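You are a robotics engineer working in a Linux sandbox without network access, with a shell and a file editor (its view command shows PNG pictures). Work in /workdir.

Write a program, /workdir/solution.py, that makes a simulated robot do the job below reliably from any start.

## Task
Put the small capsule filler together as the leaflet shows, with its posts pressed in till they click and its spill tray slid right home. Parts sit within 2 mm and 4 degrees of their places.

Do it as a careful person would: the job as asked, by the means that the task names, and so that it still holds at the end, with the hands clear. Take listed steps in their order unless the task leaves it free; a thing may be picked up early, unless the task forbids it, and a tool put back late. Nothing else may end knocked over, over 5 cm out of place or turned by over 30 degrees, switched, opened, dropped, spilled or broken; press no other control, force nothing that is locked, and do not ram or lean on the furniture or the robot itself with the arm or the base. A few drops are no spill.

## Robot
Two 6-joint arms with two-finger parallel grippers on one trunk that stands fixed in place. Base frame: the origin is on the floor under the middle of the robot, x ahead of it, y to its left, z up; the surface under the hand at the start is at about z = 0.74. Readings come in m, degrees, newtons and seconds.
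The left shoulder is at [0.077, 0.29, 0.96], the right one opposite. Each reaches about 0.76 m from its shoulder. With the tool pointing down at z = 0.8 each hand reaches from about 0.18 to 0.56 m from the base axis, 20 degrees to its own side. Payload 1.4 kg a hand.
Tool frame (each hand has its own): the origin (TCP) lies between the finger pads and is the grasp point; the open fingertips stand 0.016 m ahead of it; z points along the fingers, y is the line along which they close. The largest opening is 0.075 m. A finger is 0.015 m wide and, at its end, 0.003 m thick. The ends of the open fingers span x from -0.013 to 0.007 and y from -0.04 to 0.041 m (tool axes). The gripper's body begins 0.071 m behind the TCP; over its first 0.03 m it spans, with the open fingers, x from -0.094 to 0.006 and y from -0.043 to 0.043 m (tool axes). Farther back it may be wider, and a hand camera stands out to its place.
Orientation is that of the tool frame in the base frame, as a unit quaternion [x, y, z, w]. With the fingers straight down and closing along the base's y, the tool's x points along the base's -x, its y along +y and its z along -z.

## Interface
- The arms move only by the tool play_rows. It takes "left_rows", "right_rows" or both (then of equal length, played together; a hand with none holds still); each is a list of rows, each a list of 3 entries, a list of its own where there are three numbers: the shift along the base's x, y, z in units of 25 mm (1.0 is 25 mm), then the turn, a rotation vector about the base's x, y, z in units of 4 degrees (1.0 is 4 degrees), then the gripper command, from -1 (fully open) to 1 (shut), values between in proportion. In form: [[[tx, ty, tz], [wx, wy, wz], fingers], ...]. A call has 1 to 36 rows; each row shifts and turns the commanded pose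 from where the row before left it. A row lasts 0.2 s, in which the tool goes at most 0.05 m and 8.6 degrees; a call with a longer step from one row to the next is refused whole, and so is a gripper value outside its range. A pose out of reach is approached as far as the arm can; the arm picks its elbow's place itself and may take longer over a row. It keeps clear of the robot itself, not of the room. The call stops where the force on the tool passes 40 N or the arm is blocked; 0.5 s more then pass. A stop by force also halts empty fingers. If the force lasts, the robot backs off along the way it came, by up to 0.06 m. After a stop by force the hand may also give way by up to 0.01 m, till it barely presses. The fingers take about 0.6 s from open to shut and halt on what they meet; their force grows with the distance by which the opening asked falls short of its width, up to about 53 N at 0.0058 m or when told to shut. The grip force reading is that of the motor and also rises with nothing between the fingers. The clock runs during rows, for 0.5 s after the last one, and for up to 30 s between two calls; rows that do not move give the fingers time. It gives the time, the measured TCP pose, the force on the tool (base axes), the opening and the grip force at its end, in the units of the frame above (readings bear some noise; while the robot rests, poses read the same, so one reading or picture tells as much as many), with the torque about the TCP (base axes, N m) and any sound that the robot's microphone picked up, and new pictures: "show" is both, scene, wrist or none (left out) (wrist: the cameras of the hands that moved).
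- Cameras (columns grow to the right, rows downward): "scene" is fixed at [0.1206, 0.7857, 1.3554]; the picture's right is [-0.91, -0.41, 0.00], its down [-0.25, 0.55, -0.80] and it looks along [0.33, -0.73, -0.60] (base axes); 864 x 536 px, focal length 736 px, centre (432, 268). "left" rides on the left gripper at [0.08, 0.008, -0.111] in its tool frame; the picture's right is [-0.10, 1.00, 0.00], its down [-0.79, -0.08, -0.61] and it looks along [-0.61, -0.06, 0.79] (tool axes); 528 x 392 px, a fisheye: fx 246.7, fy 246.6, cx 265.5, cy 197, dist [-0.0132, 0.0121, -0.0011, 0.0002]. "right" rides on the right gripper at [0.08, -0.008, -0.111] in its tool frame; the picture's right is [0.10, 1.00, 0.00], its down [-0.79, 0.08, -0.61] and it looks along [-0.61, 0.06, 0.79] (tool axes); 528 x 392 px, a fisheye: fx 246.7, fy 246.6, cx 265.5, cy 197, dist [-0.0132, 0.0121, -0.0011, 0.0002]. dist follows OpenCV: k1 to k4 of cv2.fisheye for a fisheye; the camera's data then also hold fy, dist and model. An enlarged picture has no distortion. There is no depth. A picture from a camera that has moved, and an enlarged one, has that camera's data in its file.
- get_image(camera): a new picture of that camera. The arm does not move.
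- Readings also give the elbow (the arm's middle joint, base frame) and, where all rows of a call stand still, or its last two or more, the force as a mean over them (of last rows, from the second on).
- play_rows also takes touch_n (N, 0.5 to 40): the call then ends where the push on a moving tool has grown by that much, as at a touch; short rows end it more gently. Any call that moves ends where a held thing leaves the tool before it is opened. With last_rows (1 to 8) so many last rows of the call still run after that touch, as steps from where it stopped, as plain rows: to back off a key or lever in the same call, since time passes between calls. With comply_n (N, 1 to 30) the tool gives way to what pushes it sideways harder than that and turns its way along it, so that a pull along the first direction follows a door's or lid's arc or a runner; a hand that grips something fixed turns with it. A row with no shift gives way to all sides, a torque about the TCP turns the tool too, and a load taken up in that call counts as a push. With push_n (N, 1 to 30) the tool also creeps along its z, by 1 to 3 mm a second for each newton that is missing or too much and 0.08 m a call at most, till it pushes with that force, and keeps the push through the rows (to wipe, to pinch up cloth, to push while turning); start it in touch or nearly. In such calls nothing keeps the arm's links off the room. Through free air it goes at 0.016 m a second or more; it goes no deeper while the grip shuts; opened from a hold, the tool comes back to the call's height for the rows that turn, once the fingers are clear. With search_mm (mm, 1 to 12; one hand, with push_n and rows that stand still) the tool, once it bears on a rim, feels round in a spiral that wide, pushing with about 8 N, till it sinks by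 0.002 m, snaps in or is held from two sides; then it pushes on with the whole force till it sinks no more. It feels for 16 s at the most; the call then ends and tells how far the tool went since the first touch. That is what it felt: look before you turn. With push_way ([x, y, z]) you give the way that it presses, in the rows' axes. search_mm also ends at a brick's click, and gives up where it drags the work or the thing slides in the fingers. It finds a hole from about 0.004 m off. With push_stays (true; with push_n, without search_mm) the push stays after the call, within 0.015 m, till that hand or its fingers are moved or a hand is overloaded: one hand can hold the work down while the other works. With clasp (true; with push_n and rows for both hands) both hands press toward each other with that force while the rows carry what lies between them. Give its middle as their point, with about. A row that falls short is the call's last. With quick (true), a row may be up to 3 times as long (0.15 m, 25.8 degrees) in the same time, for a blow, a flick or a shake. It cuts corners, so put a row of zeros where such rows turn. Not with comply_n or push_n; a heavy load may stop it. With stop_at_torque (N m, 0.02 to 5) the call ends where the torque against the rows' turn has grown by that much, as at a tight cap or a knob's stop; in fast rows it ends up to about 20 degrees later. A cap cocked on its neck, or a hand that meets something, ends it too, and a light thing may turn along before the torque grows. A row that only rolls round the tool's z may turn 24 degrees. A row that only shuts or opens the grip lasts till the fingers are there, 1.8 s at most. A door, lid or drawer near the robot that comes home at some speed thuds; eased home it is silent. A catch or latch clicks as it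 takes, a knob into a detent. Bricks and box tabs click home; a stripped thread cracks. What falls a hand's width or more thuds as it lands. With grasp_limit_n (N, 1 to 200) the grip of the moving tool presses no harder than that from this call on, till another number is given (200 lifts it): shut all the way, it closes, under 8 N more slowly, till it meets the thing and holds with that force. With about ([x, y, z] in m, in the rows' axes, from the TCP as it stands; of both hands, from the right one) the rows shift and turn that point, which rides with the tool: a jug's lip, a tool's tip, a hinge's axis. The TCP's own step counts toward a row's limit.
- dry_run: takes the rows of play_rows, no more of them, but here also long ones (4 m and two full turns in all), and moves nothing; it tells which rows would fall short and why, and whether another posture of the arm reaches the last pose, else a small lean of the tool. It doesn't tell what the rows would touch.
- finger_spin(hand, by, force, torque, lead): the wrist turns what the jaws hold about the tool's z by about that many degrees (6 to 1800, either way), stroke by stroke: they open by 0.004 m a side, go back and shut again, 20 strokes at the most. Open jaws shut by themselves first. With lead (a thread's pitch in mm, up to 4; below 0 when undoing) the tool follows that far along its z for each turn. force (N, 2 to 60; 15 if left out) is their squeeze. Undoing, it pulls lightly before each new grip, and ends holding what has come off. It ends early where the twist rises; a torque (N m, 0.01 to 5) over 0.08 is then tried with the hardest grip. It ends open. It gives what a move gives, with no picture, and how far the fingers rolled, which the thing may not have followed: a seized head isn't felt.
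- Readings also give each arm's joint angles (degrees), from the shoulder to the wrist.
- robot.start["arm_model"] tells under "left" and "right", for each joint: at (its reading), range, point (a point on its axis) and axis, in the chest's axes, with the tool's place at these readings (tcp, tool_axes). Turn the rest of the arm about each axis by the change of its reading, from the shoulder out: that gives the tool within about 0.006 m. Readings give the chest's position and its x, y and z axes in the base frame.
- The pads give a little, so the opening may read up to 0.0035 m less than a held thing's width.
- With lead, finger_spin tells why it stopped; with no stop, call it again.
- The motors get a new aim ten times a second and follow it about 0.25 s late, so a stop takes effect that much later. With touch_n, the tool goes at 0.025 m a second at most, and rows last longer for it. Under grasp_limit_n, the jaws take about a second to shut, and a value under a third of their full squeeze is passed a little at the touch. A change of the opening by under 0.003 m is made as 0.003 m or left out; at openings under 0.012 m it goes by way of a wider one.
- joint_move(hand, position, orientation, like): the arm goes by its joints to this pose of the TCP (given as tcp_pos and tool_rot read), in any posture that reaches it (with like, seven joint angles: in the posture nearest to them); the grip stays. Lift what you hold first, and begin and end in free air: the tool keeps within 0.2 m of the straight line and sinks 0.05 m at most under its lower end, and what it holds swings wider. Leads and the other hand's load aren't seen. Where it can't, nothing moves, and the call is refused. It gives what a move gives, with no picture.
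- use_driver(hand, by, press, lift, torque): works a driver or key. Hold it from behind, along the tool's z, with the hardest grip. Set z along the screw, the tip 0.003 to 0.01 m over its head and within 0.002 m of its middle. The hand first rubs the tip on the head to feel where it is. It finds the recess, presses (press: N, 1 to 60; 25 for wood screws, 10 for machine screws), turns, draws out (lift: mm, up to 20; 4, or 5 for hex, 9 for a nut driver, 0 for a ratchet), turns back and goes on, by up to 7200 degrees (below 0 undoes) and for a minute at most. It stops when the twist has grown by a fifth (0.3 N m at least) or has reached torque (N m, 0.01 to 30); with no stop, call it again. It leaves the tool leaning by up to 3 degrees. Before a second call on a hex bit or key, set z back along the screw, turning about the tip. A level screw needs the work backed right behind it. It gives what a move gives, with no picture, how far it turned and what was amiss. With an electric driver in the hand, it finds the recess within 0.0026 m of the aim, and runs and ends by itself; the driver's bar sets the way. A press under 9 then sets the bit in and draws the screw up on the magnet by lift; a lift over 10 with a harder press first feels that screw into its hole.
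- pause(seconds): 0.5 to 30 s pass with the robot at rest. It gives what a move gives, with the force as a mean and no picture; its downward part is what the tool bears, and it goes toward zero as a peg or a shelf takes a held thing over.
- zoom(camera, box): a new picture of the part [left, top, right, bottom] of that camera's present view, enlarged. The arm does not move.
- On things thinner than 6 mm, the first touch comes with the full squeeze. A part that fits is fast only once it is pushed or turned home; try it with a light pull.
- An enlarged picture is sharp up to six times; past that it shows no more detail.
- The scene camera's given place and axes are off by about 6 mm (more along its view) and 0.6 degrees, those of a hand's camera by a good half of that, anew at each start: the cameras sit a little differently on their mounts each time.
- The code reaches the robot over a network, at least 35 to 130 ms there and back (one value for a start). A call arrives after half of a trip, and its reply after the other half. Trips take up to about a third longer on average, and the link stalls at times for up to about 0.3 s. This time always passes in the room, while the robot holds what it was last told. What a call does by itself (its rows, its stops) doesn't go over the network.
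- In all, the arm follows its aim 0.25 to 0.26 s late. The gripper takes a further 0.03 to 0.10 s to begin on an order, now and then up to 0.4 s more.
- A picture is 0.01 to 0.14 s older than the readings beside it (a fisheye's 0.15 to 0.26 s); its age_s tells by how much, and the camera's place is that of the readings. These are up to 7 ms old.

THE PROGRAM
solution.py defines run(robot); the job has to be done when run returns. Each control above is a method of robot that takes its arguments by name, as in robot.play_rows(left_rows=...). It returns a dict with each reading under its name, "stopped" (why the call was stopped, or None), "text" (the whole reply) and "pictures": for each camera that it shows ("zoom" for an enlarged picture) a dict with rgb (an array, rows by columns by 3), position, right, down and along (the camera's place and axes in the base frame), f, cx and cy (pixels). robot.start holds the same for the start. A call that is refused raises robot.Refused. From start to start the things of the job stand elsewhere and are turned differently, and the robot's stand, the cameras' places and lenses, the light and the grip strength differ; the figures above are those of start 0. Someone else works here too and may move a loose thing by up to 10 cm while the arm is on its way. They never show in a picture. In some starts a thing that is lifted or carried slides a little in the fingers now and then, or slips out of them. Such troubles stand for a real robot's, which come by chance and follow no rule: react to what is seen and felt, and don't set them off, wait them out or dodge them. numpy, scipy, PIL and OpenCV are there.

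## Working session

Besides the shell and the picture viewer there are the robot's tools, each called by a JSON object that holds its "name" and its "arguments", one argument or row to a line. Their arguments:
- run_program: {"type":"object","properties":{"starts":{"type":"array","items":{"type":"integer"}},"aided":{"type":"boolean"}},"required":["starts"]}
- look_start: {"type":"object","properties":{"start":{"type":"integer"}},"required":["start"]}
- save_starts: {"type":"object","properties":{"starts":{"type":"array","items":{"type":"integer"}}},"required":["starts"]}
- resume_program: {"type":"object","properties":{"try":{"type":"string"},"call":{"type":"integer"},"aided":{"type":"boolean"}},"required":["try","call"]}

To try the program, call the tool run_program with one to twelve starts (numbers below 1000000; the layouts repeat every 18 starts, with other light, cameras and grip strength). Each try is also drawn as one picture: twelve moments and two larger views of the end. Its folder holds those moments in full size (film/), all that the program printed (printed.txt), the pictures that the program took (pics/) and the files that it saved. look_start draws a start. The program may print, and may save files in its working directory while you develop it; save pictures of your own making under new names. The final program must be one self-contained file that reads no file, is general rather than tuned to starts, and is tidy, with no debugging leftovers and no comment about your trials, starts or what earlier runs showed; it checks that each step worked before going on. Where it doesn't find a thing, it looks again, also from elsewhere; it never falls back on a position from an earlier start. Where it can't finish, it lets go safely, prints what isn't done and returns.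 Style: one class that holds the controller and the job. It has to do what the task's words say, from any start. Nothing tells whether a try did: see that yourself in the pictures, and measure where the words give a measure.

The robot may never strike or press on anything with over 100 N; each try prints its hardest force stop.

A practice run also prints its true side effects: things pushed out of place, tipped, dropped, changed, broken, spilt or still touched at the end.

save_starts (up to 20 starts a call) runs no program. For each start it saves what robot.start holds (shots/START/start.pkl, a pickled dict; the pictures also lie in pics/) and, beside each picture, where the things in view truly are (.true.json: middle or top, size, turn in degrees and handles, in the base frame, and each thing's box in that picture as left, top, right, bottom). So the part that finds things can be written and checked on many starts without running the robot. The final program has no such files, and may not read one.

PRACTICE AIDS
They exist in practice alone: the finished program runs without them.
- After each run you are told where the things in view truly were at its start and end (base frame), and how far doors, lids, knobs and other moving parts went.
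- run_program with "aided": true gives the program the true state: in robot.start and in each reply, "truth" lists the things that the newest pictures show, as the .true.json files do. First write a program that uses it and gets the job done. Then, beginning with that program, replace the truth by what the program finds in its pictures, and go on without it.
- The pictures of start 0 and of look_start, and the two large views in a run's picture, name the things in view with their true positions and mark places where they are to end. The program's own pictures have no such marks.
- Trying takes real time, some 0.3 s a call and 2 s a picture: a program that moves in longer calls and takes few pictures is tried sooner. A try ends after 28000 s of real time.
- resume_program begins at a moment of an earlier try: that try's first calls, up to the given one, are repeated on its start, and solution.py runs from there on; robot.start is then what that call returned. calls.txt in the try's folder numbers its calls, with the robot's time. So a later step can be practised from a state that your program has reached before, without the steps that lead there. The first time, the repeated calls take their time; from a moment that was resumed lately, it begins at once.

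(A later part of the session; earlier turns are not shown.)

```bash
cd /workdir; cat dev/arms.py
```

```text
from shapes import *

# ---- the arms

JOINTS = [0, 1, 3, 4, 5, 6]
STIFFNESS = np.array([80, 80, 80, 10, 10, 10])
FRICTION = np.array([0.27, 0.75, 0.4, 0.35, 0.4, 0.38]) * DEG
SHOULDER, WRIST = np.arange(6) == 1, np.isin(np.arange(6), (3, 4))
SHAKE = np.array([-1.2, 1.05, -0.9, 0.75, -0.6, 0.45, -0.3, 0]) * DEG
WIDEST = 75
PLATFORM_EDGE = (130, 830)
HAND_BALLS = np.array([(88, 0, -122, 53), (-55, 0, -82, 82), (0, 0, 0, 45)])
PINCH = np.array([1, 0, FINGERTIP - 3]) * MM


def pointing(yaw, lean=0.0, tip=0.0):
    """Tool axes: fingers down, heading by yaw, leaning ahead and to the side (degrees)."""
    return Rotation.from_euler("ZYX", [yaw, -lean, tip], degrees=True).as_matrix() @ np.diag([-1.0, 1, -1])


def grip_pose(grip, stance):
    """The tool's frame for a grip on a thing that rests at a stance."""
    tool = pose((0, 0, 0), pointing(grip.heading, grip.lean, grip.tip))
    tips = np.array([(x, y * grip.width / 2, FINGERTIP) for x in (7, -5) for y in (1, -1)]) * MM
    tool[:3, 3] = grip.place - np.r_[carry(tool, PINCH)[:2], carry(tool, tips)[:, 2].min()]
    return stance @ tool


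def read_pose(reply, side):
    return pose(reply[side + "_tcp_pos"], Rotation.from_quat(reply[side + "_tool_rot"]).as_matrix())


def make_arm(start, side):
    model, chest = start["arm_model"][side], np.array(start["chest position"])
    home = pose(model["tcp"] + chest, Rotation.from_matrix(np.transpose(model["tool_axes"])).as_matrix())
    lens = {key: value for key, value in start["pictures"][side].items() if key != "rgb"}
    mount = inverse(read_pose(start, side)) @ camera_frame(lens)
    points, axes, twists = np.array(model["point"])[JOINTS] + chest, unit(np.array(model["axis"])[JOINTS]), np.zeros((6, 4, 4))
    twists[:, :3, :3], twists[:, :3, 3] = np.cross(np.eye(3), axes[:, None]), np.cross(points, axes)
    return Record(side=side, home=home, zero=np.array(model["at"])[JOINTS] * DEG, limits=np.array(model["range"])[JOINTS].T * DEG,
                  points=points, axes=axes, twists=twists, lines=np.dstack([np.c_[axes, np.zeros(6)], np.c_[points, np.ones(6)]]),
                  lens=lens, given_mount=mount, mount=mount, offsets=np.zeros(6), bias=np.zeros(6), friction=FRICTION.copy(),
                  shift=np.zeros(3), aim=None, opening=WIDEST, held=None, parked=False, adrift=False)


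def forward(arm, joints):
    """The tool's frame and its Jacobian."""
    angles = (joints - arm.zero)[:, None, None]
    chain = np.eye(4) + np.sin(angles) * arm.twists + (1 - np.cos(angles)) * arm.twists @ arm.twists
    for k in range(1, 6):
        chain[k] = chain[k - 1] @ chain[k]
    tool = chain[-1] @ arm.home
    axes, points = (chain[:, :3] @ arm.lines).T
    (a, b, c), (x, y, z) = axes, tool[:3, 3:] - points
    tool[:3, 3] += arm.shift
    return tool, np.array([b * z - c * y, c * x - a * z, a * y - b * x, a, b, c])


def read_joints(arm, reply):
    """Joint angles that agree best with their own coarse readings and with the finer reading of the tool's frame."""
    angles = np.array(reply[arm.side + "_joint angles"])[JOINTS] * DEG
    frame, jacobian = forward(arm, angles)
    error, jacobian = difference(pose(arm.shift) @ read_pose(reply, arm.side), frame) / UNITS, jacobian * DEG / UNITS[:, None]
    return angles + np.linalg.solve(jacobian.T @ jacobian + np.eye(6), jacobian.T @ error) * DEG


def swing(arm, point):
    """Where a point of the tool is, and how each joint moves it."""
    tool, jacobian = forward(arm, arm.joints + arm.offsets)
    return carry(tool, point), jacobian[:3] + np.cross(jacobian[3:].T, tool[:3, :3] @ point).T


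def bearing(arm, place):
    x, y = np.asarray(place)[:2] - arm.points[0, :2] - arm.shift[:2]
    return np.arctan2(y, x)


def solve(arm, tool, joints=None):
    """Joint angles that put the tool at a frame, and by how much (m) they miss it."""
    if joints is None:
        azimuth, sense = bearing(arm, carry(tool, (-0.044, 0, -0.16))), np.sign(arm.axes[0, 2])
        roll = wrap(np.arctan2(-tool[0, 1], tool[1, 1]) - azimuth)
        joints = np.array([sense * azimuth, 0.5, 1.7, 0.8, np.pi / 2, -sense * roll])
    for _ in range(16):
        frame, jacobian = forward(arm, joints)
        error = difference(tool, frame)
        if np.abs(error).max() < 3e-5:
            break
        step = np.linalg.solve(jacobian.T @ jacobian + 2e-5 * np.eye(6), jacobian.T @ error)
        joints = joints + step * min(1, 0.5 / np.abs(step).max())
        joints[2] = max(joints[2], 20 * DEG)
    return joints, np.abs(error * (1, 1, 1, 0.2, 0.2, 0.2)).max()


def strain(arm, tool):
    """0 for an easy pose, growing toward the ends of the arm's reach, infinite beyond them."""
    shoulder = arm.points[0] + arm.shift
    if not 150 < apart(carry(tool, (-0.044, 0, -0.2)), shoulder) < 560 or apart(carry(tool, arm.mount[:3, 3]), shoulder) < 110:
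        return np.inf
    if tool[2, 2] > -0.2:
        return np.inf
    joints, miss = solve(arm, tool)
    joints = joints - arm.offsets
    room = min((joints - arm.limits[0]).min(), (arm.limits[1] - joints).min(), joints[2] - 24 * DEG) / DEG
    balls = (carry(forward(arm, joints)[0], HAND_BALLS[:, :3] * MM) - arm.shift) / MM
    ahead, above = (balls[:, ::2] - PLATFORM_EDGE).clip(0).T
    if miss > 0.5 * MM or room < 4 or (np.hypot(ahead, above) - HAND_BALLS[:, 3]).min() < 6 or balls[:, 0].min() < 75:
        return np.inf
    over_platform = np.clip((HAND_BALLS[:, 3] + 25 - ahead).max() / 25, 0, 1)
    return max(0, 1 - room / 18) * 2 + max(0, 1 - joints[2] / (75 * DEG)) * 2 + over_platform


def adjust(arms, sightings):
    """Fit each arm's joint offsets, camera mount and shift to sightings of the fingers and of things that lie level."""
    marks = {sighting.mark: sighting.frame for sighting in sightings if sighting.mark}
    columns = {arm.side: np.arange(15) + 15 * k for k, arm in enumerate(arms)}
    columns.update({mark: np.arange(3) + 30 + 3 * k for k, mark in enumerate(marks)})

    def errors(x, sighting):
        arm = sighting.arm
        camera, place = nudge(arm.given_mount, x[6:12] * UNITS), np.eye(4)
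        if sighting.mark:
            camera = pose(x[12:15] * MM - arm.shift) @ forward(arm, sighting.joints + x[:6] * DEG)[0] @ camera
            place = nudge(marks[sighting.mark], np.r_[x[15:17], 0, 0, 0, x[17]] * UNITS)
        return sighting.weight @ (difference(camera @ sighting.seen, place) / UNITS)

    prior = np.diag(np.r_[np.tile((1, 1.2, 1.2, 3.5, 2.5, 3, 4, 4, 4, 0.4, 0.4, 0.4, 99, 99, 99), 2), np.full(3 * len(marks), 99.0)] ** -2)
    x, terms = np.zeros(len(prior)), []
    for arm in arms:
        x[columns[arm.side]] = np.r_[arm.offsets / DEG, difference(arm.mount, arm.given_mount) / UNITS, arm.shift / MM]
        usual = forward(arm, solve(arm, pose((0.38, 0.6 * arm.points[0, 1], 0.85), pointing(0)))[0])[1]
        fingertip = np.c_[usual[:3] * DEG / MM, np.zeros((3, 6)), np.eye(3)] / 5
        prior[np.ix_(columns[arm.side], columns[arm.side])] += fingertip.T @ fingertip
    for sighting in sightings:
        used = np.r_[columns[sighting.arm.side], columns.get(sighting.mark, [])].astype(int)
        terms.append((sighting, used, approx_fprime(x[used], errors, 0.01, sighting)))
    for tolerance in (30, 6, 3, 2.5, 2.5):
        normal, gradient = prior.copy(), prior @ x
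        for sighting, used, jacobian in terms:
            error = errors(x[used], sighting)
            weight = 1 / (1 + error @ error / tolerance ** 2 / 2)
            normal[np.ix_(used, used)] += weight * jacobian.T @ jacobian
            gradient[used] += weight * jacobian.T @ error
        x -= np.linalg.solve(normal, gradient)
    for arm in arms:
        found = x[columns[arm.side]]
        arm.offsets, arm.mount, arm.shift = found[:6] * DEG, nudge(arm.given_mount, found[6:12] * UNITS), found[12:] * MM
    return [np.linalg.norm(errors(x[used], sighting)) for sighting, used, _ in terms]
```

```bash
cd /workdir; sed -n 1,480p dev/job.py
```

```text
from arms import *

TABLE = 0.74
TRAY_FLOOR = TABLE + 4 * MM
Trouble = RuntimeError
SMALL = {"post": ("racked post", "lying post"), "spacer": ("spacer", "lying spacer")}
AWKWARD = 9


class Job:
    def __init__(self, robot):
        self.robot = robot
        self.left, self.right = self.arms = [make_arm(robot.start, side) for side in ("left", "right")]
        self.kinds = all_kinds()
        self.things, self.sightings, self.checked = [], [], []
        self.base, self.noted, self.last_seen, self.clicked, self.strictness = None, 0, {}, False, 1.0
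        self.steps = self.leaflet()
        self.read(robot.start)

    # ---- moving

    def read(self, reply):
        self.reply = reply
        self.clicked |= any(sound in str(reply.get("heard")) for sound in ("snap", "click"))
        for arm in self.arms:
            arm.joints = read_joints(arm, reply)
            arm.gap = reply[arm.side + "_finger_gap"] / MM
            arm.aim = arm.joints if arm.aim is None else arm.aim

    def tool(self, arm):
        return forward(arm, arm.joints + arm.offsets)[0]

    def play(self, arm, aims, hold=1):
        """Send joint aims as rows."""
        fingers, rows = float(np.clip(1 - 2 * arm.opening / WIDEST, -1, 1)), []
        for joints in aims:
            step = difference(forward(arm, joints)[0], forward(arm, arm.aim)[0])
            count = int(max(np.linalg.norm(step[:3]) / 0.048, np.linalg.norm(step[3:]) / (8.3 * DEG))) + 1
            rows += [[(step[:3] / count / 0.025).tolist(), (step[3:] / count / (4 * DEG)).tolist(), fingers]] * count
            arm.aim = joints
        rows += [[[0, 0, 0], [0, 0, 0], fingers]] * hold
        for first in range(0, len(rows), 36):
            self.read(self.robot.play_rows(**{arm.side + "_rows": rows[first:first + 36]}))
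            reasons = [self.reply["stopped"]] + [text for key, text in self.reply.items() if "out of reach" in key]
            if any(reasons):
                arm.aim, arm.adrift = arm.joints, True
                raise Trouble(f"the {arm.side} arm stopped: {next(filter(None, reasons))}")
        if self.has_dropped(arm):
            raise Trouble(f"the {arm.held.kind.name} slipped out of the fingers")

    def has_dropped(self, arm):
        return arm.held is not None and arm.gap < arm.held.gap - 3

    def route(self, arm, targets, pace):
        """Joint readings, one for each row, along straight lines through the targets."""
        joints, route = arm.joints + arm.offsets, []
        for target in targets:
            start = forward(arm, joints)[0]
            end, miss = solve(arm, target)
            if miss > 3 * MM or (np.abs(np.clip(end - arm.offsets, *arm.limits) + arm.offsets - end) > 2 * DEG).any():
                raise Trouble(f"a place is out of the {arm.side} arm's reach")
            length = np.linalg.norm(target[:3, 3] - start[:3, 3])
            count = int(1.4 * max(length / (pace * MM), np.abs(end - joints).max() / (min(8, 0.4 * pace) * DEG))) + 1
            for share in (1 - np.cos(np.arange(1, count + 1) / count * np.pi)) / 2:
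                between = joints + share * (end - joints)
                frame = pose(start[:3, 3] + share * (target[:3, 3] - start[:3, 3]), forward(arm, between)[0][:3, :3])
                exact, miss = solve(arm, frame, between)
                route.append(np.clip((exact if miss < MM else between) - arm.offsets, arm.limits[0] + 2 * DEG, arm.limits[1] - 2 * DEG))
            joints = end
        return route

    def follow(self, arm, route, force=(0, 0, 0), hold=1):
        """Lead the joints along a route, ahead by what their friction and the wanted force (one, or one a row) take."""
        forces = np.broadcast_to(force, (len(route), 3)) + (UP * arm.held.kind.weight if arm.held else 0)
        last, sense, aims = arm.joints.copy(), np.zeros(6), []
        for joints, push in zip(route, forces):
            moving = np.abs(joints - last) > 0.1 * DEG
            sense[moving], last[moving] = np.sign(joints - last)[moving], joints[moving]
            aims.append(joints + arm.bias + sense * arm.friction + forward(arm, joints + arm.offsets)[1][:3].T @ push / STIFFNESS)
        self.play(arm, aims, hold)
        return sense

    def move(self, arm, *targets, pace=30):
        """A move through free air, from which the arm learns its friction and sag, or after a stop what it is told."""
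        arm.parked = False
        start, route = arm.joints, self.route(arm, targets, pace)
        sense = self.follow(arm, route, hold=2)
        if arm.adrift:
            arm.aim, arm.adrift = arm.aim + arm.joints - route[-1], False
        elif not (arm.held and arm.held.kind.weight > 2):
            lag = np.clip(route[-1] - arm.joints, -DEG, DEG) * (np.abs(route[-1] - start) > DEG)
            arm.bias = np.clip(arm.bias + 0.35 * lag, -1.5 * DEG, 1.5 * DEG)
            arm.friction = np.clip(arm.friction + 0.1 * lag * sense, 0.3 * FRICTION, 3 * FRICTION)

    def slide(self, arm, *targets, pace=4, force=(0, 0, 0)):
        """A slow move that may touch things."""
        self.follow(arm, self.route(arm, targets, pace), force)

    def trim(self, arm, point, goal, within=0.45):
        """Turn the wrist till a dip would take a point of the tool to a goal.

        A joint at rest moves only in jerks, so each try shakes it loose and lets it settle at a corrected aim."""
        tries, bias = np.zeros(6), arm.bias.copy()
        for attempt in range(9):
            place, levers = swing(arm, point)
            levers = levers * (SHOULDER | WRIST)
            wanted = np.linalg.solve(levers.T @ levers + np.diag(np.where(SHOULDER, 0, 0.04 ** 2)), levers.T @ (goal - place))
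            wrong = WRIST & (np.abs(wanted) * np.linalg.norm(levers, axis=0) > within * (1 + attempt / 10) * MM)
            self.trace("trim", attempt, (wanted * np.linalg.norm(levers, axis=0) / MM)[3:5])
            if not wrong.any():
                arm.bias = bias.clip(-1.5 * DEG, 1.5 * DEG)
                return
            aim = np.where(wrong, arm.joints + bias + wanted.clip(-2 * DEG, 2 * DEG), arm.aim)
            self.play(arm, [aim + wrong * shake for shake in SHAKE])
            tries += wrong
            bias = np.clip(bias + wrong * (aim - arm.joints - bias).clip(-DEG, DEG) / tries.clip(1, 3), -2 * DEG, 2 * DEG)

    def dip(self, arm, point, depth):
        """Lower a point of the tool by a depth (mm) with the shoulder alone, whose jerks keep to one line."""
        angle = -depth * MM / swing(arm, point)[1][2, SHOULDER]
        start = np.where(SHOULDER, arm.joints + arm.bias + np.sign(angle) * arm.friction, arm.aim)
        self.play(arm, [start + SHOULDER * angle * share for share in np.linspace(0, 1, 6)[1:]])

    def open(self, arm, opening):
        arm.opening = opening
        self.play(arm, [], hold=4)

    def other(self, arm):
        return self.left if arm is self.right else self.right

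    def park(self, *arms):
        for arm in arms:
            if not arm.parked:
                tool = self.tool(arm)
                place = (arm.points[0] + arm.shift)[:2] + (0.22, 0.06 * np.sign(arm.points[0, 1]))
                self.move(arm, raised(tool, max(0, 0.87 - tool[2, 3]) / MM), pose((*place, 0.97), pointing(bearing(arm, place) / DEG)))
                arm.parked = True

    def distances(self, part, frame, ignore=()):
        """How far (mm) a shape at a frame is from each of the things near it."""
        middle, radius = size_of(part)
        return [distance(part, frame, thing.shape, thing.frame) for thing in self.things if all(thing is not other for other in ignore)
                and apart(carry(frame, middle), thing.frame[:3, 3]) < radius + thing.radius + 25]

    def cost(self, arm, tool, hand, ignore=()):
        """How awkward a pose is, for the arm's reach and for what stands round the hand."""
        effort = strain(arm, tool)
        if effort == np.inf:
            return effort
        over_floor = (carry(tool, hand.points[hand.points[:, 2] < -10 * MM])[:, 2].min() - TRAY_FLOOR) / MM
        return effort + 3 * np.exp(-np.array([over_floor] + self.distances(hand, tool, ignore)) / 3).sum()

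    def travel(self, arm, target, low=30):
        """Go to a pose by the lowest way that is clear, with the other arm out of the way."""
        self.park(self.other(arm))
        start, hand = self.tool(arm), hand_shape(max(arm.gap, arm.opening))
        bodies = [(hand, np.eye(4))] + ([(arm.held.shape, arm.held.grip)] if arm.held else [])

        def room(tool):
            return min(min([(carry(tool @ grip, part.points)[:, 2].min() - TABLE) / MM + 18 - low] + self.distances(part, tool @ grip))
                       for part, grip in bodies)

        wanted, ways = min(18, room(start), room(target)) - 1.5, []
        for lift in (None, 0, 15, 30, 50, 70, 90):
            height = max(start[2, 3], target[2, 3]) / MM + (lift or 0)
            way = [] if lift is None else [raised(end, height - end[2, 3] / MM) for end in (start, target) if height > end[2, 3] / MM + 1]
            if all(solve(arm, frame)[1] < 2 * MM for frame in way):
                ways.append((min(room(forward(arm, joints + arm.offsets)[0]) for joints in self.route(arm, way + [target], 22)), way))
                if ways[-1][0] >= wanted:
                    break
        self.move(arm, *max(ways, key=lambda way: way[0])[1], target, pace=20 if arm.held else 30)

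    # ---- looking

    def look(self, arm, points, screened=True):
        """An enlarged view of some points, without what lies behind the fingers or, if screened, behind the assembly."""
        tool = self.tool(arm)
        box = zoom_box(arm.lens, carry(inverse(tool @ arm.mount), points))
        bare = make_view(self.robot.zoom(camera=arm.side, box=box)["pictures"]["zoom"], tool @ arm.mount)
        view = covered(bare, finger_shape(arm.gap), tool)
        view.bare, view.screens = bare, self.known("base") * screened
        self.trace("zoom", view, points)
        return view

    def view_pose(self, arm, centre, height, roll=0, lean=0):
        """A pose, at most this high (mm) and as near to the wish as the arm allows, whose camera shows a place."""
        options, hand = [], hand_shape(arm.opening)
        for slant in (0, 10, 20, 30, 40):
            for scale in (1, 0.8, 0.6, 1.6):
                for less_roll in (1, 0.5):
                    tool = pose((0, 0, 0), pointing(bearing(arm, centre) / DEG + roll * less_roll, slant))
                    sight = tool[:3, :3] @ (-np.sin(14 * DEG), 0, np.cos(14 * DEG))
                    camera = tool[:3, :3] @ arm.mount[:3, 3]
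                    lift = max(height * scale, min(height, 100)) * MM
                    tool[:3, 3] = centre + sight * (lift + camera[2]) / sight[2] - camera
                    outward = (tool[:3, 3] - arm.points[0] - arm.shift)[:2]
                    tool[:2, 3] += unit(outward) * max(0, 0.21 - np.linalg.norm(outward))
                    options.append((abs(slant - lean) / 10 + 6 * abs(1 - scale) + 3 * (1 - less_roll), tool))
        for _, tool in sorted(options, key=lambda option: option[0]):
            if strain(arm, tool) < 2.5 and min(self.distances(hand, tool) + [99]) > 14:
                return tool
        raise Trouble(f"the {arm.side} camera can't be brought over a place")

    def fits(self, arm, view, sort, frame, reach, yaws, cell, tries=4, share=1.0):
        """The fits of a sort of thing in a view that reach a share of the score that proves it, best first."""
        known = sum(sighting.arm is arm for sighting in self.sightings)
        prior = spread(8, 2.5, sort.slack, 5) if known > 5 else spread(10, 6, 2.5, 4) if known > 2 else spread(12, 10, 5, 5)
        enough = sort.good + 0.12 if self.last_seen and sort.name not in ("base", "racked post", "post") else 0
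        fits = search(view, sort.shape, frame, reach, yaws if sort.period else [0], prior, cell, tries, enough)
        self.trace("fits", sort.name, view, sort.shape, fits)
        return [fit for fit in fits if fit.score > sort.good * share * self.strictness]

    def sweep(self, arm, name, centre, reach, height):
        """Look from high up for a big thing within reach (mm) of a place, and note it."""
        sort = self.kinds[name]
        size = size_of(sort.shape)[1]
        self.travel(arm, self.view_pose(arm, centre, height))
        view = self.look(arm, circle(centre, min(reach + size, 280)), False)
        for fit in self.fits(arm, view, sort, pose(centre), reach, range(0, sort.period, 3), max(2.5, size / 50), 5)[:1]:
            self.note(name, fit.frame, fit.score)

    def comb(self, arm, names, centre, close=False):
        """Note the small things of these sorts that lie round a place; a close look overrules those from afar."""
        height, reach, cell = (70, 30, 0.7) if close else (170, 120, 1.0)
        self.travel(arm, self.view_pose(arm, centre, height))
        view = self.look(arm, circle(centre, reach + max(size_of(self.kinds[name].shape)[1] for name in names)), False)
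        for thing in self.known("base", "spill tray", "blue plate", "yellow plate", "red plate", "tamper"):
            view = covered(view, thing.shape, thing.frame)
        if close:
            self.forget(*(thing for thing in self.known(*names) if apart(self.middle(thing), centre) < 12))
            self.checked.append(centre)
        for name in names:
            sort = self.kinds[name]
            yaws = range(0, sort.period, int(120 / size_of(sort.shape)[1]) + 1)
            for fit in self.fits(arm, view, sort, pose(centre) @ sort.rest, reach, yaws, cell, 4 if close else 7, 1 if close else 0.86):
                self.note(name, fit.frame, fit.score).sure = close
        self.weed(names)

    def weed(self, names):
        """Forget sightings of small things that can't be right, and all but the best of those at one place."""
        kept = []
        for thing in sorted(self.known(*names), key=lambda thing: -thing.sure - thing.score + 0.08 * thing.kind.lies):
            place = self.middle(thing)
            taken = [self.middle(other) for other in kept + self.known("socket") * (thing.kind.name != "racked post")]
            room = min(distance(thing.shape, thing.frame, card.shape, card.frame) for card in self.known("leaflet"))
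            if room < 0 or any(apart(place, other) < 12 for other in taken + self.checked * (not thing.sure)):
                self.forget(thing)
            else:
                kept.append(thing)

    def seek(self, arm, name, centre, reach=130):
        """The things of a sort that are known, or else those that a search finds: round a place first, then all over the bench."""
        names = SMALL.get(name, (name,))
        near = [centre + np.r_[shift, 0] * MM for shift in ((0, 0), (-70, 0), (50, 80), (50, -80), (-50, 120), (-50, -120))]
        far = [np.array((x, y, centre[2])) for x in (0.3, 0.48) for y in np.arange(-0.45, 0.46, 0.15)]
        for k, place in enumerate(near + sorted(far, key=lambda place: apart(place, centre))):
            if self.known(*names):
                break
            looker = self.nearer(arm, place)
            try:
                self.comb(looker, names, place) if name in SMALL else self.sweep(looker, name, place, reach, 160 if k else 255)
            except Trouble as trouble:
                self.recover(trouble)
        if not self.known(*names):
            self.checked, self.strictness = [], max(0.75, self.strictness - 0.08)
            raise Trouble(f"the {name} was not found")
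        return self.known(*names)

    def nearer(self, arm, place):
        """An arm, or the other one if a place is too far for the first."""
        return arm if apart(place, arm.points[0]) < max(500, apart(place, self.other(arm).points[0])) else self.other(arm)

    def note(self, name, frame, score=1.0):
        sort = self.kinds[name]
        middle, radius = size_of(sort.shape)
        self.noted += 1
        thing = Record(kind=sort, shape=sort.shape, frame=frame, score=score, number=self.noted,
                       radius=radius + np.linalg.norm(middle) / MM, guided=False, sure=False, tries=0)
        self.things.append(thing)
        return thing

    def forget(self, *things):
        self.things = [thing for thing in self.things if all(thing is not other for other in things)]

    def known(self, *names):
        return [thing for thing in self.things if thing.kind.name in names]

    def middle(self, thing):
        return carry(thing.frame, size_of(thing.shape)[0])

    def locate(self, arm, thing, reach=14):
        """Correct a thing's place from where the hand is now; false if it is not there."""
        radius = size_of(thing.shape)[1]
        view = self.look(arm, extent(thing.shape, thing.frame, reach + 4), thing is not self.base)
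        fits = self.fits(arm, view, thing.kind, thing.frame, reach, range(-9, 10, 3), min(1.5, 0.4 + radius / 60), 3)
        if fits:
            thing.frame, thing.score = fits[0].frame, fits[0].score
        return bool(fits)

    # ---- learning where the hands truly are

    def sight(self, arm, fit, view, mark=None, height=TABLE):
        """Learn from a fit of the fingers, or of a marked thing that lies level."""
        tilt = 0.3 if height == TABLE else 0.8
        covariance = np.linalg.inv(fit.info * np.outer(UNITS, UNITS) + 1e-4 * np.eye(6))
        covariance += np.diag(np.square((0.7, 0.7, 0.7, tilt, tilt, 0.2) if mark else (0.1, 0.1, 0.1, 0.4, 0.4, 0.4)))
        seen = inverse(view.camera) @ fit.frame
        self.sightings.append(Record(arm=arm, mark=mark, joints=arm.joints, seen=seen,
                                     frame=flat_pose(*fit.frame[:2, 3], height, heading(fit.frame)),
                                     weight=np.linalg.inv(np.linalg.cholesky(covariance))))
        errors = adjust(self.arms, self.sightings)
        self.trace("adjusted", np.array(errors).round(), arm.offsets / DEG, arm.shift / MM)
        frame = self.tool(arm) @ arm.mount @ seen
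        return flat_pose(*frame[:2, 3], height, heading(frame))

    def find_fingers(self, arm):
        sights = []
        for opening in (18, WIDEST):
            self.open(arm, opening)
            view = self.look(arm, carry(self.tool(arm), block((-15, 20), (-58, 58), (-45, 25)).corners)).bare
            view.camera = arm.mount
            sights.append((view, finger_shape(arm.gap)))
        guesses = [pose(np.array([x, y, 0]) * MM) for x in range(-12, 13, 4) for y in range(-8, 9, 4)]
        fits = [refine(sights, guess, spread(5, 5, 0.4, 0.4), 2.5, np.eye(4)) for guess in guesses]
        fit = max(fits, key=lambda fit: fit.score)
        self.trace("fits", "fingers", *sights[0], [fit])
        if fit.score > 0.5:
            self.sight(arm, fit, sights[0][0])

    def calibrate(self, arm, name, centre, views):
        """Find a thing that lies level at the height of a place and look at it from several sides: (height, roll, lean) each."""
        for view_height, roll, lean in views:
            thing = self.seek(arm, name, centre, 170)[0]
            self.travel(arm, self.view_pose(arm, self.middle(thing), view_height, roll, lean))
            view = self.look(arm, extent(thing.shape, thing.frame, 35), False)
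            yaws = [flip + yaw for flip in ((0, 180) if name == "base" else (0,)) for yaw in range(-9, 10, 3)]
            fit = next(iter(self.fits(arm, view, thing.kind, thing.frame, 45, yaws, 2, 5)), None)
            if fit is None:
                self.forget(thing)
                continue
            own = [sighting.mark for sighting in self.sightings if sighting.arm is arm]
            moved = len(own) > 3 and thing.number in own and apart(fit.frame[:3, 3], thing.frame[:3, 3]) > 15
            if moved or abs(wrap(heading(fit.frame) - heading(thing.frame))) > 1:
                thing.number = self.noted = self.noted + 1
            thing.frame = self.sight(arm, fit, view, thing.number, centre[2])
        return self.seek(arm, name, centre, 170)[0]

    def complete_rack(self, tray):
        """The posts stand in a row of sockets along one end of their tray: note all four at the end where some were seen."""
        seen = self.known("racked post")
        rows = [carry(tray.frame, np.array([(x, y, 4) for x in SOCKET_PLACES]) * MM) for y in (SOCKET_ROW, -SOCKET_ROW)]
        row = max(rows, key=lambda row: sum(apart(place, post.frame[:3, 3]) < 15 for place in row for post in seen))
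        self.forget(*seen)
        for place in row:
            self.note("socket", pose(place))
            self.note("racked post", pose(place))
        self.weed(SMALL["spacer"])

    def survey_tray(self, arm, name, parts):
        """Find an arm's tray and the big parts on it, and calibrate the arm on the first of them; gives the floor's middle."""
        self.park(*self.arms)
        self.find_fingers(arm)
        tray = self.seek(arm, name, np.array([0.41, arm.points[0, 1], TABLE]), 160)[0]
        self.forget(tray)
        centre = np.r_[tray.frame[:2, 3], TRAY_FLOOR]
        self.calibrate(arm, parts[0], centre, [(160, 0, 0), (100, 70, 0), (100, -70, 0), (100, 0, 20), (100, 0, 0)])
        tray = self.seek(arm, name, np.r_[centre[:2], TABLE], 60)[0]
        tray.frame = flat_pose(*tray.frame[:2, 3], TABLE, heading(tray.frame))
        for part in parts:
            self.seek(arm, part, centre, 170)
        return np.r_[tray.frame[:2, 3], TRAY_FLOOR]

    def survey(self):
        """Find the trays, the base and the loose parts, and calibrate both hands on them."""
        self.things = []
        plates = self.survey_tray(self.right, "plate tray", ("red plate", "yellow plate", "blue plate", "tamper"))
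        posts = self.survey_tray(self.left, "post tray", ("spill tray",))
        self.last_seen = {step.name: posts if step.arm is self.left else plates for step in self.steps}
        self.note("leaflet", pose(np.r_[(plates + posts)[:2] / 2 + (0.23, 0), TABLE]))
        for x, y in ((-90, 100), (90, 100), (90, -100), (-90, -100)):
            self.comb(self.left, SMALL["spacer"] + ("racked post",), posts + np.array([x, y, 0]) * MM)
        self.complete_rack(self.known("post tray")[0])
        for arm in self.arms:
            self.base = self.calibrate(arm, "base", np.r_[(plates + posts)[:2] / 2, TABLE], [(75, 0, 0), (80, 60, 0), (80, -60, 0), (70, 0, 20)])

    # ---- taking and putting

    def stance(self, arm, sort, frame):
        """Where a thing at a frame rests; a round thing is taken to face away from the arm."""
        stance = frame @ inverse(sort.rest)
        return stance if sort.period else stance @ flat_pose(0, 0, 0, bearing(arm, stance[:3, 3]) - heading(stance))

    def blindness(self, arm, tool, hand, thing, frame):
        """How badly the hand's camera would see the base and a thing just over a low seat at a frame."""
        base, tool = self.base, raised(tool, 8)
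        place = carry(inverse(base.frame), frame[:3, 3]) / MM
        if thing is base or np.hypot(*place[:2]) > 75 or place[2] > BASE_TOP + 1:
            return 0
        eye = carry(tool, arm.mount[:3, 3])
        of_thing = hidden(carry(raised(frame, 14), thing.shape.points), eye, base.shape, base.frame, 2).mean()
        of_base = hidden(carry(base.frame, base.kind.shape.points), eye, Record(solids=hand.solids[:-1]), tool).mean()
        return 6 * of_thing + 40 * max(0, of_base - 0.45)

    def best_place(self, arm, thing, grip, hand, places, bound=np.inf):
        """The cheapest (cost, frame) of places, each a (cost, frame), for a thing held at a grip."""
        best = (bound, None)
        for price, frame in sorted(places, key=lambda place: place[0]):
            tool = frame @ inverse(grip)
            price += self.cost(arm, tool, hand, [thing]) if price < best[0] else 0
            price += self.blindness(arm, tool, hand, thing, frame) if price < best[0] else 0
            best = (price, frame) if price < best[0] else best
        return best

    def plan(self, arm, thing, places, frame=None):
        """The (cost, grip) that best suits both the taking of a thing, where it is or at a frame, and one of its places."""
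        stance = self.stance(arm, thing.kind, thing.frame if frame is None else frame)
        hands, options = {opening: hand_shape(opening) for opening in {grip.opening for grip in thing.kind.grips}}, []
        for grip in thing.kind.grips:
            tool = grip_pose(grip, stance)
            options.append((grip.cost + self.cost(arm, tool, hands[grip.opening], [thing]), grip, tool))
        best = (np.inf, None)
        for price, grip, tool in sorted(options, key=lambda option: option[0]):
            if price < best[0]:
                hold = inverse(tool) @ stance @ thing.kind.rest
                more, place = self.best_place(arm, thing, hold, hands[grip.opening], places, best[0] - price)
                best = best if place is None else (price + more, grip)
        return best

    def approach(self, arm, thing, places):
        """Hover over a thing and see that it is still there; gives the grip, or None if the thing is gone."""
        for _ in range(4):
            price, grip = self.plan(arm, thing, places)
            if price > 3 * AWKWARD:
                raise Trouble(f"there is no way to take the {thing.kind.name}")
            self.trace("grip", thing.kind.name, price, grip.heading, grip.lean)
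            tool = grip_pose(grip, self.stance(arm, thing.kind, thing.frame))
            hover = (carry(thing.frame, thing.shape.points)[:, 2].max() - carry(tool, PINCH)[2]) / MM + 8
            arm.opening = grip.opening
            self.travel(arm, raised(tool, hover + 17))
            if not self.locate(arm, thing):
                return None
            truer = grip_pose(grip, self.stance(arm, thing.kind, thing.frame))
            if np.abs(difference(truer, tool) / UNITS).max() < 8:
                self.move(arm, raised(truer, hover), pace=12)
                return grip if self.locate(arm, thing, 6) else None
        return None

    def take(self, arm, thing, grip):
        """Go down round a thing and shut the fingers on it; false if they came up empty."""
        stance = self.stance(arm, thing.kind, thing.frame)
        tool, frame = grip_pose(grip, stance), stance @ thing.kind.rest
        self.move(arm, raised(tool, 3), pace=8)
        self.trim(arm, PINCH, carry(tool, PINCH), 1.5)
        for _ in range(3):
            height = difference(self.tool(arm), tool)[2] / MM
            if height > 1.2:
                self.dip(arm, PINCH, height + 0.3)
        self.trace("at grip", difference(self.tool(arm), tool) / UNITS)
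        return self.shut(arm, thing, frame, grip)

    def shut(self, arm, thing, frame, grip):
        self.open(arm, 0)
        self.trace("gap", arm.gap, grip.width)
        if not max(3.5, grip.width - 6) < arm.gap < grip.width + 2:
            self.open(arm, grip.opening)
            self.rise(arm)
            return False
        pinched = carry(inverse(frame), carry(grip_pose(grip, frame @ inverse(thing.kind.rest)), PINCH))
        thing.grip, thing.gap, thing.opening = inverse(self.tool(arm)) @ frame, arm.gap, grip.opening
        thing.grip[1, 3] -= carry(thing.grip, pinched)[1]
        self.forget(thing)
        if thing.kind.name == "racked post":
            thing.kind, thing.shape = self.kinds["post"], self.kinds["post"].shape
        arm.held, thing.score = thing, 0
        return True

    def release(self, arm, rise=30):
        """Open the fingers and lift them off; gives the thing."""
        thing = arm.held
        thing.frame, arm.held = self.tool(arm) @ thing.grip, None
```

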